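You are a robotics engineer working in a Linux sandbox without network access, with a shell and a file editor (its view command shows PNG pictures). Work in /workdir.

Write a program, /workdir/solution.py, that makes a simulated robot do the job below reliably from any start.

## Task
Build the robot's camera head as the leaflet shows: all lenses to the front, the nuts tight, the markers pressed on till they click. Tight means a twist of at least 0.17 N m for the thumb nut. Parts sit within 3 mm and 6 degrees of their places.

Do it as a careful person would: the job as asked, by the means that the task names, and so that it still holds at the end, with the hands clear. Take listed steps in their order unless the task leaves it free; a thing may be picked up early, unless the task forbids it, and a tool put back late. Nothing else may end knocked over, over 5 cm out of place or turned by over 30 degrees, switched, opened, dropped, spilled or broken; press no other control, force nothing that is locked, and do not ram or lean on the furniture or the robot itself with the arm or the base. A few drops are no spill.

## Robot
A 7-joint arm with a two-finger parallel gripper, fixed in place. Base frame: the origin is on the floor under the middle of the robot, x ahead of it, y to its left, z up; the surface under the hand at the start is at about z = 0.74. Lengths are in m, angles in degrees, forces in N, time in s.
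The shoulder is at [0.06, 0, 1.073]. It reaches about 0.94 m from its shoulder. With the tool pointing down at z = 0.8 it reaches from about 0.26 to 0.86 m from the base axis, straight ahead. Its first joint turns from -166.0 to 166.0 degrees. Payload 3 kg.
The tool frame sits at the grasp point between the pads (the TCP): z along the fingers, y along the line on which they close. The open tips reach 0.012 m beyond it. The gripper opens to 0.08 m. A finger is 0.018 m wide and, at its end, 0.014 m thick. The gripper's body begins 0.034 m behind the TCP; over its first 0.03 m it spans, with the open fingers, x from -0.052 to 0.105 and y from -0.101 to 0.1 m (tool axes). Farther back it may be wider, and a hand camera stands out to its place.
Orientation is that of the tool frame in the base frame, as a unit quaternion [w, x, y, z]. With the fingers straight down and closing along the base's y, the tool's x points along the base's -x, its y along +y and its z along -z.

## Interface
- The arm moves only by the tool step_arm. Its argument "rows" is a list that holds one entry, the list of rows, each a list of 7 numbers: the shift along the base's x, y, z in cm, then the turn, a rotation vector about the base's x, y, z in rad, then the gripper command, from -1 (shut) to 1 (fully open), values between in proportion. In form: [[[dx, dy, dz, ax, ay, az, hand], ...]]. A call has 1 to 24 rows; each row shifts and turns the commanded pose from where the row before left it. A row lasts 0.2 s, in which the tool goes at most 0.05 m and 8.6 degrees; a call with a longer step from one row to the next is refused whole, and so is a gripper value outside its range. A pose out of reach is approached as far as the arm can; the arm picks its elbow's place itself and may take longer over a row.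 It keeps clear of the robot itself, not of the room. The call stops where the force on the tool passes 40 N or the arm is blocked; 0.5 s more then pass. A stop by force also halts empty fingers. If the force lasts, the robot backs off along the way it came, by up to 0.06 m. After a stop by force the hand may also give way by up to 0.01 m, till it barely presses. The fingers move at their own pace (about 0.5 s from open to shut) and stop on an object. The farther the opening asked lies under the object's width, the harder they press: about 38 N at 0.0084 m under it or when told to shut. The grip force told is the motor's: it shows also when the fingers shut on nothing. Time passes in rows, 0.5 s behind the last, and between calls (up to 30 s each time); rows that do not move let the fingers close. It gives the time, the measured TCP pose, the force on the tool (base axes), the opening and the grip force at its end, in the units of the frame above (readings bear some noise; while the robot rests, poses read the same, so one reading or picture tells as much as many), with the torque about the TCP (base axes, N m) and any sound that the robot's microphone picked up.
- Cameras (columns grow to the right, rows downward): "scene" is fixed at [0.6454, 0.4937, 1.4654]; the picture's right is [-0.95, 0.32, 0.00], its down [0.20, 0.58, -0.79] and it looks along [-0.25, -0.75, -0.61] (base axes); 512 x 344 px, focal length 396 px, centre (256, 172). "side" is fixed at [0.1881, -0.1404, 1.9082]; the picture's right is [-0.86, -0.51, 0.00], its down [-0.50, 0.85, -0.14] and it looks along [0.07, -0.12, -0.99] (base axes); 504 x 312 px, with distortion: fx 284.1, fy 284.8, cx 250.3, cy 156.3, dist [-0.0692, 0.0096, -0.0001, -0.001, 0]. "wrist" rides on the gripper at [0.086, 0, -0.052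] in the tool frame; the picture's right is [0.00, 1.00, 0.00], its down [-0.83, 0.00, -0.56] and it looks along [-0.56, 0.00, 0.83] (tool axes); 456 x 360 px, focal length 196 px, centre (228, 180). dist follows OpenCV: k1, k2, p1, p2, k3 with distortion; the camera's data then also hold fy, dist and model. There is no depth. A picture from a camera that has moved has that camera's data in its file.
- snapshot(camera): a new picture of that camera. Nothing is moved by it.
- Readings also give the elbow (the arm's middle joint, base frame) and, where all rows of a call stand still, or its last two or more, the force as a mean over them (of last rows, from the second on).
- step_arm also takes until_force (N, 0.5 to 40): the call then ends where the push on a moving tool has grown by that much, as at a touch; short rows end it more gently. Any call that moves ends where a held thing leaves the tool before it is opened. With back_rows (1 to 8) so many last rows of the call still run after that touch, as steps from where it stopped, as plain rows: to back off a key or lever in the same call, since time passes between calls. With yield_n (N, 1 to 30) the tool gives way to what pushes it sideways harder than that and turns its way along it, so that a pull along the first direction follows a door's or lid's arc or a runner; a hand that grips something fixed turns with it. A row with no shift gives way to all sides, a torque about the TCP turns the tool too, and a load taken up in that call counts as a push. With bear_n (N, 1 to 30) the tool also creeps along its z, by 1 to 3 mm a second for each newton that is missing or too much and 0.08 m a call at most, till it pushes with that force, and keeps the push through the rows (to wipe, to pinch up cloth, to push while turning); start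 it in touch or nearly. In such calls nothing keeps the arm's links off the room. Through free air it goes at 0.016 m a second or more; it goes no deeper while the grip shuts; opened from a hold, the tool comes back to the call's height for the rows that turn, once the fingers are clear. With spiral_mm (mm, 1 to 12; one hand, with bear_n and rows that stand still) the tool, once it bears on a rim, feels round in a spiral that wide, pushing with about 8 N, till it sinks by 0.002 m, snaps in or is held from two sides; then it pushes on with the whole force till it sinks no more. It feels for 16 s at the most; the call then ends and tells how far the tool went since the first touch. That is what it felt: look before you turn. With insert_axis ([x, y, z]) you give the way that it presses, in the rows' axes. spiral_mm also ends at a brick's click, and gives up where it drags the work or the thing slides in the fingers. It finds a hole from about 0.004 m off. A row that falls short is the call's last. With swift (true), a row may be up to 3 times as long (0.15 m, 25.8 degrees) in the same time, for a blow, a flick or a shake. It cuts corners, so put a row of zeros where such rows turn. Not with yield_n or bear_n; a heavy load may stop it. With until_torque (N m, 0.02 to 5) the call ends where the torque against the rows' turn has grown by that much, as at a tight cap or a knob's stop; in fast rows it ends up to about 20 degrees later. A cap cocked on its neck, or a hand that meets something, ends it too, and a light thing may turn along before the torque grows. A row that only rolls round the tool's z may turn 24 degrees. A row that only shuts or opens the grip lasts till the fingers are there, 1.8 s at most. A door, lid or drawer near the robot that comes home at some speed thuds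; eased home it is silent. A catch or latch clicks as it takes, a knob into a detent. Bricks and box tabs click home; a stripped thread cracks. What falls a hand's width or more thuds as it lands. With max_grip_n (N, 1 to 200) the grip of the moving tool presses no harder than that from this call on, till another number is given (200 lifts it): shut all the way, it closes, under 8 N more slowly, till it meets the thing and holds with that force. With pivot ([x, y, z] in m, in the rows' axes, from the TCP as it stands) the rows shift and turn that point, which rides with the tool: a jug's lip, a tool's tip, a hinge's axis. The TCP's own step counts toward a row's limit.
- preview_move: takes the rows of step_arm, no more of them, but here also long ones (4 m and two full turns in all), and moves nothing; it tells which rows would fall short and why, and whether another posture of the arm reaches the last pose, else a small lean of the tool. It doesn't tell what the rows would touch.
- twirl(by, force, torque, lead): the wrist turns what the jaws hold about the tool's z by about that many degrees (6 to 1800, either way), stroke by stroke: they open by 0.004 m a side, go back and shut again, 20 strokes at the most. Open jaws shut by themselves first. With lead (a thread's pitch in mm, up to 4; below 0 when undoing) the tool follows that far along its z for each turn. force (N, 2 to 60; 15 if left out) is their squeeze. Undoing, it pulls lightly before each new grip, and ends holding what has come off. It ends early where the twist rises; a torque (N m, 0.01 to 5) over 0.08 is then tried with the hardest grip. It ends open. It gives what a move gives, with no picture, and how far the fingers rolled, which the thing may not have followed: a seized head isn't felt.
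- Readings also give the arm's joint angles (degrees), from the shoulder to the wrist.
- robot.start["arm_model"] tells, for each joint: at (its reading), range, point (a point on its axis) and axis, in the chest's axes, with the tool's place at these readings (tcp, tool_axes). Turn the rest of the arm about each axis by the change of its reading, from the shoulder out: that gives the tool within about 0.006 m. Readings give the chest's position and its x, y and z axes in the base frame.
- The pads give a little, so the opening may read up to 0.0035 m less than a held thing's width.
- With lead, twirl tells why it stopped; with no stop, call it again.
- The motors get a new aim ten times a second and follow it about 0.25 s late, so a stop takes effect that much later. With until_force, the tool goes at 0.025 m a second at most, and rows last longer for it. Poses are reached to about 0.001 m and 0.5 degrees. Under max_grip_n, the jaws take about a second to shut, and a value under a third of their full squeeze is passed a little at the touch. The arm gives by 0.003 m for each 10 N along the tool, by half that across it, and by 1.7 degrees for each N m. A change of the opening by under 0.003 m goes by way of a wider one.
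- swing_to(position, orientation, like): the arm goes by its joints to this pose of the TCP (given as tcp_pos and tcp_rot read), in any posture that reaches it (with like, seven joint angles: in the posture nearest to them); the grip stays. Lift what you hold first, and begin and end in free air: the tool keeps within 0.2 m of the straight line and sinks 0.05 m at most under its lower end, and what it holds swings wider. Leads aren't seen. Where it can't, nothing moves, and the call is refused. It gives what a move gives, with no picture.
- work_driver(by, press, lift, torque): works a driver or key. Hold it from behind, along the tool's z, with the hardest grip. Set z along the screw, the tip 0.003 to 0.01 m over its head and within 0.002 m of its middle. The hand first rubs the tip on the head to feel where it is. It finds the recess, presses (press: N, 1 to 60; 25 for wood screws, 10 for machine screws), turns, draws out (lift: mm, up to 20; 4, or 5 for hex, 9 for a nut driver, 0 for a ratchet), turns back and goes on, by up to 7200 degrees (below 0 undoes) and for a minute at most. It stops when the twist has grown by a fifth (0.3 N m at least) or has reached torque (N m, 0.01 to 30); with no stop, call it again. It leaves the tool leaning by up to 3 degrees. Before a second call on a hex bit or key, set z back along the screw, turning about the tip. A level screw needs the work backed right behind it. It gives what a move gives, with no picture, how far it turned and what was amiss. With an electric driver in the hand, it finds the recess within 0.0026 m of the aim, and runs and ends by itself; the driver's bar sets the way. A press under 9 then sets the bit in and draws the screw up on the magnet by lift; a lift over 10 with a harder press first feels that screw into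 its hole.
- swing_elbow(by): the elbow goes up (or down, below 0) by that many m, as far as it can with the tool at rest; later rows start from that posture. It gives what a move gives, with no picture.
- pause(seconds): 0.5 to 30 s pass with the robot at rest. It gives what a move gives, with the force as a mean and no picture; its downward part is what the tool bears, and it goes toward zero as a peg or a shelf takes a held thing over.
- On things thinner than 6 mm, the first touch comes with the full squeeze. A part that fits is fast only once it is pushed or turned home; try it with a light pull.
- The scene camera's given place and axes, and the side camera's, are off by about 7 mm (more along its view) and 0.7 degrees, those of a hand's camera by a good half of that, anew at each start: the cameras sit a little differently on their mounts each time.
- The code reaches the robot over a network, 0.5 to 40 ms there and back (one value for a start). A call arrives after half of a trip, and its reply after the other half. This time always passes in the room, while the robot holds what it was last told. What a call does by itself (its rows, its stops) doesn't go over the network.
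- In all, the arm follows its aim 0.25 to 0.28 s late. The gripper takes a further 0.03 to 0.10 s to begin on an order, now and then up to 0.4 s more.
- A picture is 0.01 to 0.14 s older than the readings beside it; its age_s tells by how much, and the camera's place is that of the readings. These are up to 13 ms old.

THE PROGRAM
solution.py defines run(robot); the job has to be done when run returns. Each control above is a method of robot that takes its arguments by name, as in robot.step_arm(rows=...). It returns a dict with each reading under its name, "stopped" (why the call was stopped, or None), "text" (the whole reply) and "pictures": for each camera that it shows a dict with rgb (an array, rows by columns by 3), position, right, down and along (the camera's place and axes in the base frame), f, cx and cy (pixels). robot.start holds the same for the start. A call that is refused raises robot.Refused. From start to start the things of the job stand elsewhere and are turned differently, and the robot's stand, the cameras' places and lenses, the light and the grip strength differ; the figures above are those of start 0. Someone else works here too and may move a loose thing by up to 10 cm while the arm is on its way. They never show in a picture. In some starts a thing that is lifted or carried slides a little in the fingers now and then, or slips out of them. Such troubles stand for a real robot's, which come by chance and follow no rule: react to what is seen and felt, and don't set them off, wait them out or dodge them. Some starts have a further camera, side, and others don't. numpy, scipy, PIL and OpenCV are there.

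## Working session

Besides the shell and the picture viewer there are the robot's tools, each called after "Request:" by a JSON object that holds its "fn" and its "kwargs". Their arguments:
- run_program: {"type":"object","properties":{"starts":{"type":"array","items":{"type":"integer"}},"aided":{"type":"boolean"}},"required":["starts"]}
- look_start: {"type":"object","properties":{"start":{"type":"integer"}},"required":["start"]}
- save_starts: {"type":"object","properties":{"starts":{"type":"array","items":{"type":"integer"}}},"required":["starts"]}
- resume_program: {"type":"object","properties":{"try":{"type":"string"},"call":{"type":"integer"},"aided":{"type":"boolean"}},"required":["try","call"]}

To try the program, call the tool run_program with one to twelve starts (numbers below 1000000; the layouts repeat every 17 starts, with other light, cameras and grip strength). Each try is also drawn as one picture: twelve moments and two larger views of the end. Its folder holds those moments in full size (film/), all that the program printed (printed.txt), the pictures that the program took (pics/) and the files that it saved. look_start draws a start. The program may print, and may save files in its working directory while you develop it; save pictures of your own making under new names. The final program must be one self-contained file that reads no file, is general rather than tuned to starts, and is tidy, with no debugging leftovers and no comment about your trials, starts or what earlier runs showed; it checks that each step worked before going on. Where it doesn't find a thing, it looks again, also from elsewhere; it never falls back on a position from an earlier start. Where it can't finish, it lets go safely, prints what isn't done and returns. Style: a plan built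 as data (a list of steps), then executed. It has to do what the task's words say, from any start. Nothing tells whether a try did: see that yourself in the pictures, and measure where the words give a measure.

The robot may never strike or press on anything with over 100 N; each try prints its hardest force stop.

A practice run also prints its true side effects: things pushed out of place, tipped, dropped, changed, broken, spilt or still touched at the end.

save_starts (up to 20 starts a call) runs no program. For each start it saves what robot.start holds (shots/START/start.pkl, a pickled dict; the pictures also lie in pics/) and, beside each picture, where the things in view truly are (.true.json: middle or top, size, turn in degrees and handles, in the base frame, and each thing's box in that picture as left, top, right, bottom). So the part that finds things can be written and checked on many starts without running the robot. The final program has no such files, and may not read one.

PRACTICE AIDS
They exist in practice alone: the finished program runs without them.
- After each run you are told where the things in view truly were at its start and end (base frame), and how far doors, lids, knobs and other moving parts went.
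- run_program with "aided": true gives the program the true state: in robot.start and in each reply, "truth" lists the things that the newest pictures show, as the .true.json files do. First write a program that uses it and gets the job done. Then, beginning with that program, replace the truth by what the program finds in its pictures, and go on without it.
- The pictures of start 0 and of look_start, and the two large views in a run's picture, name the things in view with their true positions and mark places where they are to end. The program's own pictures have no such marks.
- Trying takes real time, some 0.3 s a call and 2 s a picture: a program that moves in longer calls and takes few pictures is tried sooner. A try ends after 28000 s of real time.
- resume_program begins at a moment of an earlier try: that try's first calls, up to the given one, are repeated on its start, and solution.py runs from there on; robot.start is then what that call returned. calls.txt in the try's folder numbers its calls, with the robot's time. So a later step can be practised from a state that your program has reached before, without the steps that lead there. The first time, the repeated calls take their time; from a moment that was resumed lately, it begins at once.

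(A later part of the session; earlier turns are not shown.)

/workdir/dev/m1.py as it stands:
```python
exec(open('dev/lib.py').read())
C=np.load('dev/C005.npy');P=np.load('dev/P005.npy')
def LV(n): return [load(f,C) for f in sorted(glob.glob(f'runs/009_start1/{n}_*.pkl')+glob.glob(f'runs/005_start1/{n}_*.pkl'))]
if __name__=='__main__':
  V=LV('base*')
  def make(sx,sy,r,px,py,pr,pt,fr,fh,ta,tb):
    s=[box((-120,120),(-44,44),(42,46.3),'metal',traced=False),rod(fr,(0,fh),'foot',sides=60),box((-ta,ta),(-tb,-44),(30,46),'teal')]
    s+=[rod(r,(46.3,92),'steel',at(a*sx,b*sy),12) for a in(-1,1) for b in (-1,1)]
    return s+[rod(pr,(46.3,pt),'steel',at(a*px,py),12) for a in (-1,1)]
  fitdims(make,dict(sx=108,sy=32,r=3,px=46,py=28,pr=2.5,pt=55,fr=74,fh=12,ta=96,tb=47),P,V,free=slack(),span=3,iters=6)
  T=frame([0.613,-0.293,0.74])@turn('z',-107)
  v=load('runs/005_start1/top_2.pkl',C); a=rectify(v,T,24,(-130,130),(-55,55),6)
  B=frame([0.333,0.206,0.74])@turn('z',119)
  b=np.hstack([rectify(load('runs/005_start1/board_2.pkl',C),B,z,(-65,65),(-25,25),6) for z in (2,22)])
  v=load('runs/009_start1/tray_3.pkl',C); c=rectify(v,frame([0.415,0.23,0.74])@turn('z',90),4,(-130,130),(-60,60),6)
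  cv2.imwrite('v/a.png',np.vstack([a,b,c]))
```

```bash
cd /workdir && cat src/c_vision.py src/e_arm.py
```

```text
# ---------------------------------------------------------------- pictures

LIGHT_WEIGHT = 0.5


def tones(rgb):
    """Colours as log lightness and two log ratios, in which a colour cast is a mere shift."""
    log = np.log(np.asarray(rgb, np.float32) + np.float32(12))
    r, g, b = log[..., 0], log[..., 1], log[..., 2]
    return np.stack([LIGHT_WEIGHT * (r + g + b) / 3, r - g, b - g], axis=-1)


TONES = tones(list(COLOURS.values()))


class View:
    """One picture and the camera that took it."""

    def __init__(self, picture, correction=np.eye(4)):
        self.rgb = np.asarray(picture["rgb"], np.float32)
        axes = np.array([picture["right"], picture["down"], picture["along"]]).T
        self.told = frame(picture["position"], Rotation.from_matrix(axes).as_matrix())
        self.pose = self.told @ correction
        self.focal = np.array([picture["f"], picture.get("fy", picture["f"])], float)
        self.centre = np.array([picture["cx"], picture["cy"]]) - 0.5
        self.size = np.array(self.rgb.shape[1::-1])
        if picture.get("dist") is not None:
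            matrix = np.array([[self.focal[0], 0, self.centre[0]], [0, self.focal[1], self.centre[1]], [0, 0, 1]])
            self.rgb = cv2.undistort(self.rgb, matrix, np.array(picture["dist"], float))
        self.blockers = []

    @property
    def eye(self):
        return self.pose[:3, 3]

    def project(self, points):
        local = (points - self.eye) @ self.pose[:3, :3]
        return local[..., :2] / np.maximum(local[..., 2:], 1e-3) * self.focal + self.centre

    def rays(self, pixels):
        flat = (np.asarray(pixels, float) - self.centre) / self.focal
        return unit(np.concatenate([flat, np.ones_like(flat[..., :1])], -1) @ self.pose[:3, :3].T)

    def on_level(self, pixels, z):
        rays = self.rays(pixels)
        return self.eye + rays * ((z - self.eye[2]) / np.minimum(rays[..., 2:], -1e-3))

    def shows(self, pixels, margin=2):
        return ((pixels >= margin) & (pixels <= self.size - 1 - margin)).all(-1)

    def sample(self, image, pixels):
        grid = np.ascontiguousarray(pixels, np.float32)
        return cv2.remap(image, grid, None, cv2.INTER_LINEAR, borderMode=cv2.BORDER_REPLICATE)

    def cast(self, things, pixels):
        """For each pixel the distance to the nearest of the (model, pose) things, its paint and index."""
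        rays = self.rays(pixels)
        reach, paint = np.full(len(rays), np.inf), np.full(len(rays), PAINT["table"])
        owner = np.full(len(rays), -1)
        for index, (model, pose) in enumerate(things):
            run, solid = model.cast((self.eye - pose[:3, 3]) @ pose[:3, :3], rays @ pose[:3, :3])
            nearer = run < reach
            reach[nearer], paint[nearer], owner[nearer] = run[nearer], model.paints[solid[nearer]], index
        return reach, paint, owner


# ---------------------------------------------------------------- fitting models to edges

Outline = namedtuple("Outline", "points normals weights inside outside")


def visible_outline(view, model, pose, others=(), most=400):
    """The model's edge points at which the picture should change from one paint to another."""
    points, along, outward, lengths, solids = model.outline((view.eye - pose[:3, 3]) @ pose[:3, :3])
    world = apply(pose, points)
    pixels = view.project(world)
    tangent = view.project(apply(pose, points + 1e-4 * along)) - pixels
    normals = unit(tangent[:, ::-1] * [1, -1])
    normals *= np.sign((normals * (view.project(apply(pose, points + 1e-4 * outward)) - pixels)).sum(1))[:, None]
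    weights = np.linalg.norm(tangent, axis=1) * lengths / 1e-4
    keep = np.flatnonzero(view.shows(pixels, 3))
    keep = keep[::max(1, len(keep) // most)]
    things = [(model, pose), *others, *view.blockers]
    sides = pixels[keep] + np.array([-0.25, 0.35, 1.6])[:, None, None] * normals[keep]
    reach, paint, owner = (a.reshape(3, -1) for a in view.cast(things, sides.reshape(-1, 2)))
    distance = np.linalg.norm(world[keep] - view.eye, axis=1)
    inside = model.paints[solids[keep]]
    good = (owner[0] == 0) & (paint[0] == inside) & (paint[1] != inside) & (paint[2] != inside)
    good &= (reach[1] > distance - 1.0 * MM) & ((owner[2] <= 0) | (reach[2] > distance - 3 * MM))
    keep = keep[good]
    return Outline(points[keep], normals[keep], weights[keep], inside[good], paint[1][good])


def find_edges(view, outline, pose, span):
    """Searches across the outline for the expected change of colour: its pixels and its clearness."""
    pixels = view.project(apply(pose, outline.points))
    steps = np.arange(-round(2 * span) - 5, round(2 * span) + 6) / 2
    line = pixels[:, None] + steps[:, None] * outline.normals[:, None]
    beside = outline.normals[:, None, ::-1] * [0.7, -0.7]
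    rgb = sum(view.sample(view.rgb, line + k * beside) for k in (-1, 0, 1)) / 3
    tone = tones(rgb)
    expected = TONES[outline.outside] - TONES[outline.inside]
    size = np.maximum(np.linalg.norm(expected, axis=1), 0.2)[:, None]
    change = tone[:, 8:-2] - tone[:, 2:-8]
    match = (change * unit(expected)[:, None]).sum(2)
    match = np.maximum(match, 0) ** 2 / (np.linalg.norm(change, axis=2) + 1e-6) / size
    best = (np.minimum(match, 1 + 0.2 * match) * np.exp(-0.5 * (steps[5:-5] / (span + 0.5)) ** 2)).argmax(1)
    rows = np.arange(len(best))[:, None]
    window = rgb[rows, best[:, None] + np.arange(11)]
    direction = unit(window[:, 8] - window[:, 2])
    slope = np.maximum(((window[:, 2:] - window[:, :-2]) * direction[:, None]).sum(2), 0) ** 2 + 1e-6
    slope *= np.array([0.1, 0.5, 0.9, 1, 1, 1, 0.9, 0.5, 0.1])
    offset = steps[5 + best] + (slope * (np.arange(9) - 4) / 2).sum(1) / slope.sum(1)
    return pixels + offset[:, None] * outline.normals, np.clip(match[rows[:, 0], best] / 0.4, 0, 1)


def slack(x=0.0, y=0.0, z=0.0, roll=0.0, pitch=0.0, yaw=0.0):
    """How far a pose may be off: mm along and degrees about three axes. Zero holds it."""
    return np.r_[np.array([x, y, z]) * MM, np.radians([roll, pitch, yaw])]


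FLAT = slack(x=20, y=20, yaw=20)
Fit = namedtuple("Fit", "pose support length by_paint correction spread")


def fit(model, pose, views, free=FLAT, spans=(6, 3, 1.5, 1), others=(), axes=np.eye(3), mount=None, most=400):
    """Moves the model till its outline lies on the edges in the views.

    With mount (a slack) the camera's place on the hand is found along with it."""
    pivot = frame(apply(pose, model.middle), axes)
    in_pivot = inverse(pivot) @ pose
    scale = np.r_[free, np.zeros(6) if mount is None else mount]
    loose = np.flatnonzero(scale)
    cameras = [view.pose for view in views]

    def place(values):
        full = np.zeros(12)
        full[loose] = values * scale[loose]
        if mount is not None:
            for view, camera in zip(views, cameras):
                view.pose = camera @ twist(full[6:])
        return pivot @ twist(full[:6]) @ in_pivot

    def misses(values):
        now = place(values)
        return np.concatenate([((view.project(apply(now, outline.points)) - found) * outline.normals).sum(1)
                               for view, outline, (found, _) in zip(views, outlines, edges)])

    values, normal = np.zeros(len(loose)), np.eye(len(loose))
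    for span in spans:
        pose = place(values)
        outlines = [visible_outline(view, model, pose, others, most) for view in views]
        seen = [i for i, outline in enumerate(outlines) if len(outline.points)]
        if sum(len(outline.points) for outline in outlines) < 8:
            return Fit(pose, 0.0, 0.0, {}, None, np.full(6, np.inf))
        edges = [find_edges(views[i], outline, pose, span) if i in seen else (np.zeros((0, 2)), np.zeros(0))
                 for i, outline in enumerate(outlines)]
        lengths = np.concatenate([outline.weights for outline in outlines])
        clear = np.concatenate([clearness for _, clearness in edges])
        miss = misses(values)
        if len(loose):
            slope = np.array([(misses(values + 1e-3 * e) - miss) / 1e-3 for e in np.eye(len(loose))]).T
            change = np.zeros(len(loose))
            for width in (1.0, 0.6, 0.4, 0.3):
                weight = lengths * clear / (1 + ((miss + slope @ change) / (width * max(span, 1.3))) ** 2) ** 2
                normal = slope.T @ (weight[:, None] * slope) + np.eye(len(loose))
                change = -np.linalg.solve(normal, slope.T @ (weight * miss) + values)
            values = values + change
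    agree = lengths * clear * np.exp(-0.5 * (misses(values) / 0.9) ** 2)
    paints = np.concatenate([outline.inside for outline in outlines])
    by_paint = {name: (agree[paints == k].sum(), lengths[paints == k].sum()) for name, k in PAINT.items()}
    spread = np.zeros(12)
    spread[loose] = np.sqrt(np.diag(np.linalg.inv(normal))) * scale[loose]
    pose = place(values)
    return Fit(pose, agree.sum() / lengths.sum(), lengths.sum(), by_paint, inverse(views[0].told) @ views[0].pose, spread)


# ---------------------------------------------------------------- the arm

DOWN = np.diag([-1.0, 1.0, -1.0, 1.0])
SHOULDER = np.array([0.06, 0.0, 1.073])
UPPER_ARM, FOREARM, ELBOW_OFFSET, WRIST_OFFSET, HAND_LENGTH = 0.316, 0.384, 0.0825, 0.088, 0.207
ROLL_RANGE = (-203.0, 113.0)
FULL_OPENING = 80.0


def azimuth(point):
    return np.degrees(np.arctan2(point[1] - SHOULDER[1], point[0] - SHOULDER[0]))


def radius(point):
    return np.hypot(*(point[:2] - SHOULDER[:2]))


def polar(r, degrees, z):
    return np.r_[SHOULDER[:2] + r * turn("z", degrees)[:2, 0], z]


def tool_pose(position, yaw, lean=0.0):
    """Fingers down; the camera looks along the yaw, and a lean tips the fingers that way."""
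    return shifted(turn("z", yaw) @ DOWN @ turn("y", -lean), position)


def posture(pose):
    """The joint angles that reach the pose with the elbow up, and the wrist's distance from the shoulder."""
    upper, fore = np.hypot(UPPER_ARM, ELBOW_OFFSET), np.hypot(FOREARM, ELBOW_OFFSET)
    bend_upper, bend_fore = np.arctan2(ELBOW_OFFSET, UPPER_ARM), np.arctan2(ELBOW_OFFSET, FOREARM)
    z = pose[:3, 2]
    flange = pose[:3, 3] - HAND_LENGTH * z - SHOULDER
    forearm = flange * [1, 1, 0]
    for _ in range(8):
        offset = unit(forearm - z * (forearm @ z))
        wrist = flange - WRIST_OFFSET * offset
        stretch = np.linalg.norm(wrist)
        d = np.clip(stretch, 0.1, upper + fore - 1e-5)
        out = unit(wrist * [1, 1, 0])
        j2 = np.arctan2(wrist @ out, wrist[2]) - np.arccos((upper ** 2 + d * d - fore ** 2) / (2 * upper * d)) - bend_upper
        j4 = np.pi - np.arccos((upper ** 2 + fore ** 2 - d * d) / (2 * upper * fore)) + bend_upper + bend_fore
        forearm = np.sin(j2 + j4) * out + np.cos(j2 + j4) * UP
        if (forearm - z * (forearm @ z)) @ out < 0.1:
            forearm = out
    across, hinge = np.cross(UP, out), np.cross(offset, z)
    j5 = np.arctan2(np.cross(across, hinge) @ forearm, across @ hinge)
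    j6 = np.arctan2(forearm @ offset, forearm @ z)
    j7 = np.arctan2(offset @ pose[:3, 1], -offset @ pose[:3, 0])
    joints = np.degrees([np.arctan2(out[1], out[0]), j2, 0, j4, j5, j6, j7])
    joints[6] = wrap(joints[6] + 45) - 45
    return joints, stretch


def reachable(pose):
    joints, stretch = posture(pose)
    return 0.15 < stretch < 0.714 and ROLL_RANGE[0] < joints[6] < ROLL_RANGE[1] and joints[5] < 170


def blend(a, b, share):
    """The pose on the straight way from a to b."""
    rotation = Rotation.from_rotvec(share * rotation_between(a, b)).as_matrix() @ a[:3, :3]
    return frame(a[:3, 3] + share * (b[:3, 3] - a[:3, 3]), rotation)


def straight(a, b, step=40 * MM):
    count = max(np.linalg.norm(b[:3, 3] - a[:3, 3]) / step, np.linalg.norm(rotation_between(a, b)) / 0.13, 1)
    count = int(np.ceil(count))
    return [blend(a, b, (k + 1) / count) for k in range(count)]


def around(a, b):
    """The way from a to b round the shoulder, rolling the way that the last joint allows."""
    def split(pose):
        place = pose[:3, 3]
        roll = -posture(pose)[0][6]
        lean = rotation_between(tool_pose(place, azimuth(place) + roll), pose)
        return np.r_[radius(place), azimuth(place), place[2], roll, turn("z", -azimuth(place))[:3, :3] @ lean]

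    def join(v):
        pose = tool_pose(polar(*v[:3]), v[1] + v[3])
        lean = Rotation.from_rotvec(turn("z", v[1])[:3, :3] @ v[4:]).as_matrix()
        return frame(pose[:3, 3], lean @ pose[:3, :3])

    first, last = split(a), split(b)
    for count in range(1, 200):
        way = [join(first + (last - first) * k / count) for k in range(count + 1)]
        if all(len(straight(p, q, 46 * MM)) == 1 for p, q in zip(way, way[1:])):
            break
    return way[1:]


class Arm:
    """Moves the tool through poses and keeps its latest readings."""

    def __init__(self, robot):
        self.robot, self.reply = robot, robot.start
        self.aim = self.pose
        self.opening = self.width

    @property
    def pose(self):
        return frame(self.reply["tcp_pos"], Rotation.from_quat(np.roll(self.reply["tcp_rot"], -1)).as_matrix())

    @property
    def width(self):
        return self.reply["gripper_width"] / MM

    def call(self, control, **arguments):
        """Runs one of the robot's own controls, after which the arm aims at where it stands."""
        self.reply = getattr(self.robot, control)(**arguments)
        self.aim = self.pose
        return self.reply

    def rows(self, poses):
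        hand = float(np.clip(2 * self.opening / FULL_OPENING - 1, -1, 1))
        return [[[*map(float, 100 * (b[:3, 3] - a[:3, 3])), *map(float, rotation_between(a, b)), hand]
                 for a, b in zip([self.aim, *poses], poses)]]

    def follow(self, poses, **options):
        """Goes through the poses, one a row. Tells whether it got through without a stop."""
        for first in range(0, len(poses), 24):
            part = poses[first:first + 24]
            self.reply = self.robot.step_arm(rows=self.rows(part), **options)
            off = np.linalg.norm(self.pose[:3, 3] - part[-1][:3, 3])
            self.aim = self.pose if self.reply["stopped"] or off > 2.5 * MM else blend(part[-1], self.pose, 0.3)
            if self.reply["stopped"]:
                return False
        return True

    def move(self, pose, step=40 * MM, **options):
        return self.follow(straight(self.aim, pose, step), **options)

    def grip(self, opening, **options):
        self.opening = opening
        self.follow([self.aim], **options)

    def tidy_elbow(self):
        """Brings the elbow back over the arm, from where it tends to drift."""
        joints, stretch = posture(self.pose)
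        if abs(self.reply["joint angles"][2]) > 15 and stretch > 0.225:
            try:
                self.call("swing_to", position=list(map(float, self.pose[:3, 3])), like=list(map(float, joints)),
                          orientation=list(map(float, np.roll(Rotation.from_matrix(self.pose[:3, :3]).as_quat(), 1))))
            except self.robot.Refused:
                pass
```

```bash
cd /workdir && cat dev/lib.py dev/dbg.py dev/m2.py; cat solution.py
```

```text
import glob,pickle,sys,time,json
for _f in sorted(glob.glob('/workdir/src/*.py')): exec(compile(open(_f).read(),_f,'exec'))
def load(f,corr=np.eye(4)):
    d=pickle.load(open(f,'rb')); v=View(d['pic'],corr); v.name=f
    v.tool=frame(d['last']['tcp_pos'],Rotation.from_quat(np.roll(d['last']['tcp_rot'],-1)).as_matrix()); return v
def rectify(v,pose,z,xr,yr,s=4,grid=10):
    X,Y=np.meshgrid(np.arange(xr[0],xr[1],1/s),np.arange(yr[1],yr[0],-1/s))
    im=cv2.remap(v.rgb,v.project(apply(pose,np.stack([X,Y,X*0+z],-1)*MM)).astype('f4'),None,cv2.INTER_CUBIC).clip(0,255).astype('u1')[...,::-1].copy()
    if grid:
      for a in range(int(np.ceil(xr[0]/grid))*grid,xr[1],grid):
        for b in range(int(np.ceil(yr[0]/grid))*grid,yr[1],grid): cv2.circle(im,(int((a-xr[0])*s),int((yr[1]-b)*s)),1+(a==0 or b==0),(0,0,255),-1)
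    return im
def draw(v,items,s=3,pad=15,others=(),size=None):
    im=cv2.resize(v.rgb.clip(0,255).astype('u1')[...,::-1],None,fx=s,fy=s,interpolation=cv2.INTER_CUBIC); allp=[]
    for m,p in items:
        o=visible_outline(v,m,p,others,most=2000); px=v.project(apply(p,o.points)); allp.append(px)
        for q in px: cv2.circle(im,tuple(np.round((q+.5)*s*8-4).astype(int)),6,(0,255,255),-1,shift=3)
    P=np.vstack(allp)
    if size:
        c=(P.min(0)+P.max(0))/2 if len(P) else v.size/2
        return cv2.getRectSubPix(im,(size[0],size[1]),tuple((c*s).tolist()))
    return im
def ps(p):
    r=Rotation.from_matrix(p[:3,:3]).as_euler('xyz',degrees=True); return '[%.2f %.2f %.2f | %.2f %.2f %.2f]'%(*(p[:3,3]*1e3),*r)
def fitdims(make,params,pose,views,free=FLAT,mount=None,iters=4,span=2,others=()):
    """make(**params)->solids ; fits numeric params + pose (+mount)"""
    names=list(params); p=dict(params)
    for it in range(iters):
        m=Model(make(**p)); f=fit(m,pose,views,free,spans=(span,1.5),mount=mount,others=others,most=1500); pose=f.pose
        S0=make(**p); J=[];r=[];W=[]
        dS=[make(**{**p,n:p[n]+.01}) for n in names]
        for v in views:
            o=visible_outline(v,m,pose,others,1500)
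            if not len(o.points): continue
            e,c=find_edges(v,o,pose,span if it<iters-2 else 1.2)
            from scipy.spatial import cKDTree
            sid=m.edges[cKDTree(m.edges[:,:3]).query(o.points)[1],13].astype(int)
            def res(X,P=pose): return ((v.project(apply(P,X))-e)*o.normals).sum(1)
            r0=res(o.points); cols=[]
            for S in dS:
                X=o.points.copy()
                for k in np.unique(sid):
                    A=np.c_[S0[k].points,np.ones(len(S0[k].points))]; D=np.linalg.lstsq(A,S[k].points-S0[k].points,rcond=None)[0]
                    X[sid==k]+=np.c_[X[sid==k],np.ones((sid==k).sum())]@D
                cols.append((res(X)-r0)/.01)
            for i in np.flatnonzero(free):
                t=np.zeros(6);t[i]=1e-5; cols.append((res(o.points,pose@twist(t))-r0)/1e-2)
            if mount is not None:
                for i in range(6):
                    t=np.zeros(6);t[i]=1e-5; P0=v.pose; v.pose=P0@twist(t); cols.append((res(o.points)-r0)/1e-2); v.pose=P0
            J.append(np.array(cols).T); r.append(r0); W.append(o.weights*c)
        J=np.vstack(J);r=np.concatenate(r);W=np.concatenate(W);d=np.zeros(J.shape[1])
        for k in range(5):
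            w=W/(1+((r+J@d)/(.7 if it else 1.5))**2)**2; N=J.T@(w[:,None]*J)+np.eye(len(d))*.01; d=-np.linalg.solve(N,J.T@(w*r))
        for n,x in zip(names,d): p[n]+=x
        t=np.zeros(6); nf=len(np.flatnonzero(free)); t[np.flatnonzero(free)]=d[len(names):len(names)+nf]*1e-3; pose=pose@twist(t)
        if mount is not None:
            for v in views: v.pose=v.pose@twist(d[-6:]*1e-3)
    sd=np.sqrt(np.diag(np.linalg.inv(N)))
    print(' '.join('%s=%.2f(%.2f)'%(n,p[n],s) for n,s in zip(names,sd)),'| pose',ps(pose),'support %.2f rms %.2f'%(f.support,np.sqrt((w*(r+J@d)**2).sum()/w.sum())))
    return p,pose
import pickle,time
def save_snap(arm,name,cam='wrist'):
    r=arm.robot.snapshot(camera=cam)
    d={'pic':dict(r['pictures'][cam]),'last':{k:arm.reply[k] for k in ('tcp_pos','tcp_rot','gripper_width')},'truth':r.get('truth')}
    pickle.dump(d,open(f'{name}.pkl','wb')); return d
__name__='x';exec(open('dev/m1.py').read())
out=[]
def go(name,make,par,pose,V,free=FLAT,show=(0,3),s=3,span=3):
    print(name,end=': '); p,Q=fitdims(make,par,pose,V,free=free,span=span,iters=6); m=Model(make(**p))
    out.extend(draw(V[i],[(m,Q)],s,size=(400,330)) for i in show); return p,Q
def W(x,y,yaw): return frame([x,y,.74])@turn('z',yaw)
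def top(z,a,b,n,x1,x2,hx,hy,hr,lx,ly,lw,lwall,rim,sy,sw,sd,swall,srim,p1,p2,py,pr,pt):
    global RIM
    s=[box((-a,a),(-n,n),(z-.3,z),'metal')]+[prism([(k*x1,-n),(k*x2,-b),(k*a,-b),(k*a,b),(k*x2,b),(k*x1,n)],(z-.3,z),'metal') for k in (-1,1)]
    s+=[rod(hr,(z-.1,z+.02),'steel',at(i*hx,j*hy)) for i in(-1,1) for j in (-1,1)]
    RIM=rim; s+=pocket(-lx,ly,lw,lw,z,'dark',lwall)+pocket(lx,ly,lw,lw,z,'dark',lwall); RIM=srim; s+=pocket(0,sy,sw,sd,z,'teal',swall)
    return s+[rod(pr,(z,pt),'steel',at(x,py),12) for x in (-p2,-p1,p1,p2)]+[box((-72,72),(-45,45),(0,4),'metal',traced=False)]
go('top',top,dict(z=26,a=120,b=44,n=27,x1=78,x2=94,hx=108,hy=32,hr=4,lx=84,ly=0,lw=24,lwall=3,rim=5,sy=-11,sw=112,sd=26,swall=3,srim=4,p1=18,p2=54,py=18,pr=2.5,pt=35),W(.613,-.293,-107.3),LV('top'),s=1.2,show=(2,4))
def board(a,b,t,hx,hr,cx,cw,ch,sa,sb,sh):
    return [box((-a,a),(-b,b),(0,t),'green')]+[box((k*cx-cw,k*cx+cw),(-cw,cw),(t,ch),'dark') for k in (-1,1)]+[rod(hr,(t-.1,t+.02),'table',at(k*hx,0)) for k in (-1,1)]+[box((-sa,sa),(-sb,sb),(t,sh),'metal')]
go('board',board,dict(a=55,b=13,t=2,hx=47,hr=3.2,cx=30,cw=6,ch=4,sa=16,sb=11,sh=22),W(.333,.206,119),LV('board'),s=2.4,show=(0,2))
def cam(paint):
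  def f(a,b,h,lz,lr,le):
    return [box((-a,a),(-b,b),(0,h),paint,1.5),rod(lr,(b,le),'dark',at(z=lz)@FORWARD)]
  return f
go('orange',cam('orange'),dict(a=18,b=17,h=34,lz=17,lr=10,le=25),W(.625,.322,42)@at(y=4),LV('orange'))
def blue(a,b,h,lz,lr,le,nr,ne):
    return [box((-a,a),(-b,b),(0,h),'blue',1.5),rod(nr,(b,ne),'dark',at(z=lz)@FORWARD),rod(lr,(ne,le),'dark',at(z=lz)@FORWARD)]
go('blue',blue,dict(a=15,b=17,h=32,lz=16,lr=11,le=39,nr=9,ne=22),W(.53,.245,-69)@at(y=11),LV('blue'))
def lamp(a,b,h,lz,lr,le): return [box((-a,a),(-b,b),(0,h),'yellow',1.),rod(lr,(b,le),'metal',at(z=lz)@FORWARD)]
go('lamp',lamp,dict(a=11,b=11,h=30,lz=18,lr=9,le=14),W(.365,-.432,-112)@at(y=1.5),LV('lamp'),show=(2,9),s=4)
def spacer(r,h,hr): return [rod(r,(0,h),'red'),rod(hr,(h-.1,h+.02),'bore')]
go('spacer',spacer,dict(r=7.5,h=42,hr=3.6),W(.499,.357,0),LV('spacer'),free=slack(9,9),s=4)
def nut(r,h,z0,hr): return [rod(r,(z0,h),'brass'),rod(7,(0,z0),'brass',traced=False),rod(hr,(h-.1,h+.02),'bore')]
go('nut',nut,dict(r=12,h=15,z0=5,hr=3),W(.421,-.292,0),LV('nut')[:-1],free=slack(9,9),show=(1,8),s=6)
def sensor(a,b,h): return [box((-a,a),(-b,b),(0,h),'dark',3)]
V=[load(f,C) for f in sorted(glob.glob('runs/009_start1/sensor_*.pkl'))]
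go('sensor',sensor,dict(a=55,b=12,h=27),W(.569,-.497,-24),V,s=2,show=(0,4))
cv2.imwrite('v/a.png',np.vstack([np.hstack(out[i:i+4]) for i in range(0,16,4)]))
import itertools
from collections import namedtuple

import cv2
import numpy as np
from scipy.optimize import least_squares
from scipy.spatial import ConvexHull
from scipy.spatial.transform import Rotation

MM = 0.001
UP = np.array([0.0, 0.0, 1.0])


# ---------------------------------------------------------------- frames

def frame(position=(0, 0, 0), rotation=np.eye(3)):
    pose = np.eye(4)
    pose[:3, :3], pose[:3, 3] = rotation, position
    return pose


def turn(axis, degrees):
    """The frame that is turned about its x, y or z axis."""
    c, s = np.cos(np.radians(degrees)), np.sin(np.radians(degrees))
    i, j = {"x": (1, 2), "y": (2, 0), "z": (0, 1)}[axis]
    pose = np.eye(4)
    pose[i, i], pose[i, j], pose[j, i], pose[j, j] = c, -s, s, c
    return pose


def at(x=0.0, y=0.0, z=0.0):
    """The frame that is shifted by so many mm."""
    return frame(np.array([x, y, z]) * MM)


def twist(six):
    """The frame that is shifted by the first three numbers and turned by the last three."""
    return frame(six[:3], cv2.Rodrigues(np.array(six[3:], float))[0])


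def inverse(pose):
    return frame(-pose[:3, :3].T @ pose[:3, 3], pose[:3, :3].T)


def apply(pose, points):
    return points @ pose[:3, :3].T + pose[:3, 3]


def shifted(pose, by):
    return frame(pose[:3, 3] + by, pose[:3, :3])


def rotation_between(a, b):
    """The rotation vector, in base axes, that turns frame a into frame b."""
    return Rotation.from_matrix(b[:3, :3] @ a[:3, :3].T).as_rotvec()


def unit(v):
    return v / np.maximum(np.linalg.norm(v, axis=-1, keepdims=True), 1e-12)


def angle_between(a, b):
    return np.degrees(np.arccos(np.clip(unit(a) @ unit(b), -1, 1)))


def heading(pose):
    return np.degrees(np.arctan2(pose[1, 0], pose[0, 0]))


def wrap(degrees):
    return (degrees + 180) % 360 - 180


# ---------------------------------------------------------------- shapes

Solid = namedtuple("Solid", "points paint traced")


def box(x, y, z, paint, bevel=0.0, traced=True):
    """A box over the given ranges in mm, its edges rounded by the bevel."""
    low, high = np.array([x, y, z], float).T
    signs = np.array(list(itertools.product((-1, 1), repeat=3)))
    core = (low + high) / 2 + signs * ((high - low) / 2 - bevel)
    outward = unit(np.array(list(itertools.product((0, 1), repeat=3))[1:], float))
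    points = core[:, None] + bevel * signs[:, None] * outward
    return Solid(np.unique(points.reshape(-1, 3), axis=0) * MM, paint, traced)


def lathe(profile, paint, where=np.eye(4), sides=20, traced=True):
    """A solid of revolution from (radius, height) pairs in mm."""
    a = np.arange(sides) * 2 * np.pi / sides
    mean = 2 / (1 + np.cos(np.pi / sides))
    points = [(mean * r * np.cos(t), mean * r * np.sin(t), z) for r, z in profile for t in a]
    return Solid(apply(where, np.array(points) * MM), paint, traced)


def rod(radius, z, paint, where=np.eye(4), sides=20, traced=True):
    return lathe([(radius, z[0]), (radius, z[1])], paint, where, sides, traced)


def ball(radius, z, paint):
    a = np.radians(np.arange(-81, 82, 18))
    return lathe(list(zip(1.006 * radius * np.cos(a), z + 1.006 * radius * np.sin(a))), paint)


def prism(outline, z, paint, traced=True):
    return Solid(np.array([(x, y, h) for x, y in outline for h in z]) * MM, paint, traced)


class Model:
    """A thing made of painted convex solids."""

    def __init__(self, solids, spacing=1.5 * MM):
        self.solids = solids
        planes, self.first, edges = [], [], []
        for index, solid in enumerate(solids):
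            hull = ConvexHull(solid.points)
            self.first.append(sum(map(len, planes)))
            planes.append(np.unique(hull.equations.round(7) + 0.0, axis=0))
            if solid.traced:
                edges += self._edges(hull, index, spacing)
        self.planes = np.vstack(planes)
        self.paints = np.array([PAINT[s.paint] for s in solids])
        self.corners = np.vstack([s.points for s in solids])
        self.middle = (self.corners.min(0) + self.corners.max(0)) / 2
        self.radius = np.linalg.norm(self.corners - self.middle, axis=1).max()
        self.edges = np.array(edges).reshape(-1, 14)

    @staticmethod
    def _edges(hull, index, spacing):
        """Rows of point, direction, the normals of both faces, length and solid."""
        rows = []
        for face, (corners, neighbours) in enumerate(zip(hull.simplices, hull.neighbors)):
            for k, other in enumerate(neighbours):
                n, m = hull.equations[face, :3], hull.equations[other, :3]
                if other > face and n @ m < 0.99999:
                    a, b = hull.points[np.delete(corners, k)]
                    length = np.linalg.norm(b - a)
                    count = max(1, round(length / spacing))
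                    rows += [(*(a + (b - a) * (i + 0.5) / count), *((b - a) / length), *n, *m,
                              length / count, index) for i in range(count)]
        return rows

    def cast(self, origin, rays):
        """How far each ray runs till it meets the model, and the solid that it meets."""
        reach, which = np.full(len(rays), np.inf), np.zeros(len(rays), int)
        offset = self.middle - origin
        near = np.flatnonzero(offset @ offset - (rays @ offset) ** 2 < self.radius ** 2)
        if len(near):
            slope = (self.planes[:, :3] @ rays[near].T).astype(np.float32)
            slope[slope == 0] = 1e-12
            run = (-(self.planes[:, :3] @ origin + self.planes[:, 3])).astype(np.float32)[:, None] / slope
            enter = np.maximum.reduceat(np.where(slope < 0, run, -np.inf), self.first)
            leave = np.minimum.reduceat(np.where(slope > 0, run, np.inf), self.first)
            enter[(enter > leave) | (enter < 0)] = np.inf
            reach[near], which[near] = enter.min(0), enter.argmin(0)
        return reach, which

    def outline(self, eye):
        """The edge samples that bound a solid as seen from the eye, with the way out of it."""
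        sight = eye - self.edges[:, :3]
        a, b = (sight * self.edges[:, 6:9]).sum(1), (sight * self.edges[:, 9:12]).sum(1)
        rows = self.edges[a * b < 0]
        outward = unit(np.cross(rows[:, 3:6], eye - rows[:, :3]))
        outward *= np.sign((outward * (rows[:, 6:9] + rows[:, 9:12])).sum(1))[:, None]
        return rows[:, :3], rows[:, 3:6], outward, rows[:, 12], rows[:, 13].astype(int)


# ---------------------------------------------------------------- the parts
# Sizes in mm. Each part's origin lies under the middle of its body, its front faces -y.

COLOURS = {
    "table": (100, 128, 102), "metal": (160, 158, 155), "white": (205, 203, 195), "ball": (150, 150, 150),
    "dark": (34, 34, 34), "foot": (62, 62, 64), "steel": (95, 95, 95), "teal": (28, 85, 90),
    "blue": (38, 62, 125), "orange": (170, 78, 32), "red": (115, 28, 20), "yellow": (150, 118, 24),
    "brass": (125, 88, 22), "bore": (42, 22, 12), "green": (40, 88, 48), "hand": (130, 134, 134),
}
PAINT = {name: index for index, name in enumerate(COLOURS)}
FORWARD = turn("x", 90)
STUDS = [(-108, -32), (-108, 32), (108, -32), (108, 32)]
DECK = 40.0
RIM = 4.0


def pocket(x, y, width, depth, floor, paint, wall=3.0):
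    """Four low walls round a place of the given inner size."""
    a, b, z = width / 2, depth / 2, (floor, floor + RIM)
    return [box((x - a - wall, x + a + wall), (y + s * b, y + s * (b + wall))[::s], z, paint) for s in (-1, 1)] + \
           [box((x + s * a, x + s * (a + wall))[::s], (y - b - wall, y + b + wall), z, paint) for s in (-1, 1)]


def base_solids():
    solids = [box((-120, 120), (-44, 44), (DECK - 5, DECK), "metal"),
              rod(74, (0, 12), "foot", sides=40, traced=False),
              box((-96, 96), (-47, -44), (DECK - 20, DECK), "teal", traced=False)]
    for x, width, depth in ((-62, 32, 36), (0, 38, 36), (62, 32, 36)):
        solids += pocket(x, -16, width, depth, DECK, "dark")
< truncated lines 298-354 >
...loat32)
        return cv2.remap(image, grid, None, cv2.INTER_LINEAR, borderMode=cv2.BORDER_REPLICATE)

    def cast(self, things, pixels):
        """For each pixel the distance to the nearest of the (model, pose) things, its paint and index."""
        rays = self.rays(pixels)
        reach, paint = np.full(len(rays), np.inf), np.full(len(rays), PAINT["table"])
        owner = np.full(len(rays), -1)
        for index, (model, pose) in enumerate(things):
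            run, solid = model.cast((self.eye - pose[:3, 3]) @ pose[:3, :3], rays @ pose[:3, :3])
            nearer = run < reach
            reach[nearer], paint[nearer], owner[nearer] = run[nearer], model.paints[solid[nearer]], index
        return reach, paint, owner


# ---------------------------------------------------------------- fitting models to edges

Outline = namedtuple("Outline", "points normals weights inside outside")


def visible_outline(view, model, pose, others=(), most=400):
    """The model's edge points at which the picture should change from one paint to another."""
    points, along, outward, lengths, solids = model.outline((view.eye - pose[:3, 3]) @ pose[:3, :3])
    world = apply(pose, points)
    pixels = view.project(world)
    tangent = view.project(apply(pose, points + 1e-4 * along)) - pixels
    normals = unit(tangent[:, ::-1] * [1, -1])
    normals *= np.sign((normals * (view.project(apply(pose, points + 1e-4 * outward)) - pixels)).sum(1))[:, None]
    weights = np.linalg.norm(tangent, axis=1) * lengths / 1e-4
    keep = np.flatnonzero(view.shows(pixels, 3))
    keep = keep[::max(1, len(keep) // most)]
    things = [(model, pose), *others, *view.blockers]
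    sides = pixels[keep] + np.array([-0.25, 0.35, 1.6])[:, None, None] * normals[keep]
    reach, paint, owner = (a.reshape(3, -1) for a in view.cast(things, sides.reshape(-1, 2)))
    distance = np.linalg.norm(world[keep] - view.eye, axis=1)
    inside = model.paints[solids[keep]]
    good = (owner[0] == 0) & (paint[0] == inside) & (paint[1] != inside) & (paint[2] != inside)
    good &= (reach[1] > distance - 1.0 * MM) & ((owner[2] <= 0) | (reach[2] > distance - 3 * MM))
    keep = keep[good]
    return Outline(points[keep], normals[keep], weights[keep], inside[good], paint[1][good])


def find_edges(view, outline, pose, span):
    """Searches across the outline for the expected change of colour: its pixels and its clearness."""
    pixels = view.project(apply(pose, outline.points))
    steps = np.arange(-round(2 * span) - 5, round(2 * span) + 6) / 2
    line = pixels[:, None] + steps[:, None] * outline.normals[:, None]
    beside = outline.normals[:, None, ::-1] * [0.7, -0.7]
    rgb = sum(view.sample(view.rgb, line + k * beside) for k in (-1, 0, 1)) / 3
    tone = tones(rgb)
    expected = TONES[outline.outside] - TONES[outline.inside]
    size = np.maximum(np.linalg.norm(expected, axis=1), 0.2)[:, None]
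    change = tone[:, 8:-2] - tone[:, 2:-8]
    match = (change * unit(expected)[:, None]).sum(2)
    match = np.maximum(match, 0) ** 2 / (np.linalg.norm(change, axis=2) + 1e-6) / size
    best = (np.minimum(match, 1 + 0.2 * match) * np.exp(-0.5 * (steps[5:-5] / (span + 0.5)) ** 2)).argmax(1)
    rows = np.arange(len(best))[:, None]
    window = rgb[rows, best[:, None] + np.arange(11)]
    direction = unit(window[:, 8] - window[:, 2])
    slope = np.maximum(((window[:, 2:] - window[:, :-2]) * direction[:, None]).sum(2), 0) ** 2 + 1e-6
    slope *= np.array([0.1, 0.5, 0.9, 1, 1, 1, 0.9, 0.5, 0.1])
    offset = steps[5 + best] + (slope * (np.arange(9) - 4) / 2).sum(1) / slope.sum(1)
    return pixels + offset[:, None] * outline.normals, np.clip(match[rows[:, 0], best] / 0.4, 0, 1)


def slack(x=0.0, y=0.0, z=0.0, roll=0.0, pitch=0.0, yaw=0.0):
    """How far a pose may be off: mm along and degrees about three axes. Zero holds it."""
    return np.r_[np.array([x, y, z]) * MM, np.radians([roll, pitch, yaw])]


FLAT = slack(x=20, y=20, yaw=20)
Fit = namedtuple("Fit", "pose support length by_paint correction spread")


def fit(model, pose, views, free=FLAT, spans=(6, 3, 1.5, 1), others=(), axes=np.eye(3), mount=None, most=400):
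    """Moves the model till its outline lies on the edges in the views.

    With mount (a slack) the camera's place on the hand is found along with it."""
    pivot = frame(apply(pose, model.middle), axes)
    in_pivot = inverse(pivot) @ pose
    scale = np.r_[free, np.zeros(6) if mount is None else mount]
    loose = np.flatnonzero(scale)
    cameras = [view.pose for view in views]

    def place(values):
        full = np.zeros(12)
        full[loose] = values * scale[loose]
        if mount is not None:
            for view, camera in zip(views, cameras):
                view.pose = camera @ twist(full[6:])
        return pivot @ twist(full[:6]) @ in_pivot

    def misses(values):
        now = place(values)
        return np.concatenate([((view.project(apply(now, outline.points)) - found) * outline.normals).sum(1)
                               for view, outline, (found, _) in zip(views, outlines, edges)])

    values, normal = np.zeros(len(loose)), np.eye(len(loose))
    for span in spans:
        pose = place(values)
        outlines = [visible_outline(view, model, pose, others, most) for view in views]
        seen = [i for i, outline in enumerate(outlines) if len(outline.points)]
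        if sum(len(outline.points) for outline in outlines) < 8:
            return Fit(pose, 0.0, 0.0, {}, None, np.full(6, np.inf))
        edges = [find_edges(views[i], outline, pose, span) if i in seen else (np.zeros((0, 2)), np.zeros(0))
                 for i, outline in enumerate(outlines)]
        lengths = np.concatenate([outline.weights for outline in outlines])
        clear = np.concatenate([clearness for _, clearness in edges])
        miss = misses(values)
        if len(loose):
            slope = np.array([(misses(values + 1e-3 * e) - miss) / 1e-3 for e in np.eye(len(loose))]).T
            change = np.zeros(len(loose))
            for width in (1.0, 0.6, 0.4, 0.3):
                weight = lengths * clear / (1 + ((miss + slope @ change) / (width * max(span, 1.3))) ** 2) ** 2
                normal = slope.T @ (weight[:, None] * slope) + np.eye(len(loose))
                change = -np.linalg.solve(normal, slope.T @ (weight * miss) + values)
            values = values + change
    agree = lengths * clear * np.exp(-0.5 * (misses(values) / 0.9) ** 2)
    paints = np.concatenate([outline.inside for outline in outlines])
    by_paint = {name: (agree[paints == k].sum(), lengths[paints == k].sum()) for name, k in PAINT.items()}
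    spread = np.zeros(12)
    spread[loose] = np.sqrt(np.diag(np.linalg.inv(normal))) * scale[loose]
    pose = place(values)
    return Fit(pose, agree.sum() / lengths.sum(), lengths.sum(), by_paint, inverse(views[0].told) @ views[0].pose, spread)


# ---------------------------------------------------------------- the arm

DOWN = np.diag([-1.0, 1.0, -1.0, 1.0])
SHOULDER = np.array([0.06, 0.0, 1.073])
UPPER_ARM, FOREARM, ELBOW_OFFSET, WRIST_OFFSET, HAND_LENGTH = 0.316, 0.384, 0.0825, 0.088, 0.207
ROLL_RANGE = (-203.0, 113.0)
FULL_OPENING = 80.0


def azimuth(point):
    return np.degrees(np.arctan2(point[1] - SHOULDER[1], point[0] - SHOULDER[0]))


def radius(point):
    return np.hypot(*(point[:2] - SHOULDER[:2]))


def polar(r, degrees, z):
    return np.r_[SHOULDER[:2] + r * turn("z", degrees)[:2, 0], z]


def tool_pose(position, yaw, lean=0.0):
    """Fingers down; the camera looks along the yaw, and a lean tips the fingers that way."""
    return shifted(turn("z", yaw) @ DOWN @ turn("y", -lean), position)


def posture(pose):
    """The joint angles that reach the pose with the elbow up, and the wrist's distance from the shoulder."""
    upper, fore = np.hypot(UPPER_ARM, ELBOW_OFFSET), np.hypot(FOREARM, ELBOW_OFFSET)
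    bend_upper, bend_fore = np.arctan2(ELBOW_OFFSET, UPPER_ARM), np.arctan2(ELBOW_OFFSET, FOREARM)
    z = pose[:3, 2]
    flange = pose[:3, 3] - HAND_LENGTH * z - SHOULDER
    forearm = flange * [1, 1, 0]
    for _ in range(8):
        offset = unit(forearm - z * (forearm @ z))
        wrist = flange - WRIST_OFFSET * offset
        stretch = np.linalg.norm(wrist)
        d = np.clip(stretch, 0.1, upper + fore - 1e-5)
        out = unit(wrist * [1, 1, 0])
        j2 = np.arctan2(wrist @ out, wrist[2]) - np.arccos((upper ** 2 + d * d - fore ** 2) / (2 * upper * d)) - bend_upper
        j4 = np.pi - np.arccos((upper ** 2 + fore ** 2 - d * d) / (2 * upper * fore)) + bend_upper + bend_fore
        forearm = np.sin(j2 + j4) * out + np.cos(j2 + j4) * UP
        if (forearm - z * (forearm @ z)) @ out < 0.1:
            forearm = out
    across, hinge = np.cross(UP, out), np.cross(offset, z)
    j5 = np.arctan2(np.cross(across, hinge) @ forearm, across @ hinge)
    j6 = np.arctan2(forearm @ offset, forearm @ z)
    j7 = np.arctan2(offset @ pose[:3, 1], -offset @ pose[:3, 0])
    joints = np.degrees([np.arctan2(out[1], out[0]), j2, 0, j4, j5, j6, j7])
    joints[6] = wrap(joints[6] + 45) - 45
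    return joints, stretch


def reachable(pose):
    joints, stretch = posture(pose)
    return 0.15 < stretch < 0.714 and ROLL_RANGE[0] < joints[6] < ROLL_RANGE[1] and joints[5] < 170


def blend(a, b, share):
    """The pose on the straight way from a to b."""
    rotation = Rotation.from_rotvec(share * rotation_between(a, b)).as_matrix() @ a[:3, :3]
    return frame(a[:3, 3] + share * (b[:3, 3] - a[:3, 3]), rotation)


def straight(a, b, step=40 * MM):
    count = max(np.linalg.norm(b[:3, 3] - a[:3, 3]) / step, np.linalg.norm(rotation_between(a, b)) / 0.13, 1)
    count = int(np.ceil(count))
    return [blend(a, b, (k + 1) / count) for k in range(count)]


def around(a, b):
    """The way from a to b round the shoulder, rolling the way that the last joint allows."""
    def split(pose):
        place = pose[:3, 3]
        roll = -posture(pose)[0][6]
        lean = rotation_between(tool_pose(place, azimuth(place) + roll), pose)
        return np.r_[radius(place), azimuth(place), place[2], roll, turn("z", -azimuth(place))[:3, :3] @ lean]

    def join(v):
        pose = tool_pose(polar(*v[:3]), v[1] + v[3])
        lean = Rotation.from_rotvec(turn("z", v[1])[:3, :3] @ v[4:]).as_matrix()
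        return frame(pose[:3, 3], lean @ pose[:3, :3])

    first, last = split(a), split(b)
    for count in range(1, 200):
        way = [join(first + (last - first) * k / count) for k in range(count + 1)]
        if all(len(straight(p, q, 46 * MM)) == 1 for p, q in zip(way, way[1:])):
            break
    return way[1:]


class Arm:
    """Moves the tool through poses and keeps its latest readings."""

    def __init__(self, robot):
        self.robot, self.reply = robot, robot.start
        self.aim = self.pose
        self.opening = self.width

    @property
    def pose(self):
        return frame(self.reply["tcp_pos"], Rotation.from_quat(np.roll(self.reply["tcp_rot"], -1)).as_matrix())

    @property
    def width(self):
        return self.reply["gripper_width"] / MM

    def call(self, control, **arguments):
        """Runs one of the robot's own controls, after which the arm aims at where it stands."""
        self.reply = getattr(self.robot, control)(**arguments)
        self.aim = self.pose
        return self.reply

    def rows(self, poses):
        hand = float(np.clip(2 * self.opening / FULL_OPENING - 1, -1, 1))
        return [[[*map(float, 100 * (b[:3, 3] - a[:3, 3])), *map(float, rotation_between(a, b)), hand]
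                 for a, b in zip([self.aim, *poses], poses)]]

    def follow(self, poses, **options):
        """Goes through the poses, one a row. Tells whether it got through without a stop."""
        for first in range(0, len(poses), 24):
            part = poses[first:first + 24]
            self.reply = self.robot.step_arm(rows=self.rows(part), **options)
            off = np.linalg.norm(self.pose[:3, 3] - part[-1][:3, 3])
            self.aim = self.pose if self.reply["stopped"] or off > 2.5 * MM else blend(part[-1], self.pose, 0.3)
            if self.reply["stopped"]:
                return False
        return True

    def move(self, pose, step=40 * MM, **options):
        return self.follow(straight(self.aim, pose, step), **options)

    def grip(self, opening, **options):
        self.opening = opening
        self.follow([self.aim], **options)

    def tidy_elbow(self):
        """Brings the elbow back over the arm, from where it tends to drift."""
        joints, stretch = posture(self.pose)
        if abs(self.reply["joint angles"][2]) > 15 and stretch > 0.225:
            try:
                self.call("swing_to", position=list(map(float, self.pose[:3, 3])), like=list(map(float, joints)),
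                          orientation=list(map(float, np.roll(Rotation.from_matrix(self.pose[:3, :3]).as_quat(), 1))))
            except self.robot.Refused:
                pass

import pickle,time
def save_snap(arm,name,cam='wrist'):
    r=arm.robot.snapshot(camera=cam)
    d={'pic':dict(r['pictures'][cam]),'last':{k:arm.reply[k] for k in ('tcp_pos','tcp_rot','gripper_width')},'truth':r.get('truth')}
    pickle.dump(d,open(f'{name}.pkl','wb')); return d
def run(robot):
    arm=Arm(robot)
    def J(): return arm.reply['joint angles']
    def go(pose,z=None):
        if z is None: ok=arm.follow(around(arm.aim,pose))
        else:
            a=shifted(arm.aim,UP*(z-arm.aim[2,3])); b=shifted(pose,UP*(z-pose[2,3]))
            ok=arm.follow(straight(arm.aim,a)+around(a,b)); j=J(); arm.tidy_elbow(); print('   ',j,'>',J()); ok=arm.move(pose) and ok
        e=np.linalg.norm(arm.pose[:3,3]-pose[:3,3])
        if not ok or e>.003: print('short',round(e,4),arm.reply['stopped'],J(),np.round(posture(pose)[0]))
    T=[('base',[0.534,0.01,0.79],168,0.885,0.0,(0,-25,25)),('tray',[0.415,0.23,0.77],80,0.86,0.02,(0,25)),
       ('nut',[0.421,-0.292,0.747],0,0.785,0.02,(30,)),('lamp',[0.365,-0.432,0.755],-112,0.80,0.02,(0,30)),('sensor',[0.569,-0.497,0.753],-24,0.80,0.02,(0,20)),('top',[0.613,-0.293,0.768],-107,0.83,0.03,(0,25))]
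    for name,c,yaw,z,back,leans in T:
        c=np.array(c); first=True; k=0
        for y in sorted([yaw+90*k for k in range(4)],key=lambda y:wrap(y-azimuth(c)-45)):
            for lean in leans:
                p=tool_pose(np.r_[c[:2],z+(0.015 if lean>0 and name!='nut' else 0)]-turn('z',y)[:3,0]*(back+(0.04 if lean>0 else 0)),y,lean)
                if not reachable(p): continue
                go(p,0.94 if first else None); first=False
                save_snap(arm,f'{name}_{k}'); k+=1
                if name=='base': print(np.round(posture(p)[0]),J())
    for y in (0,90,180):
        go(tool_pose(polar(.34,-30,.86),-30+y),0.94)
        for r,z in ((.28,.86),(.24,.86),(.24,.80),(.24,.76),(.21,.76),(.21,.86),(.34,.86)):
            p=tool_pose(polar(r,-30,z),-30+y); ok=arm.move(p); print(y,r,z,ok,round(posture(p)[1],3),np.round((arm.pose-p)[:3,3]*1e3),J(),arm.reply['stopped'])
```

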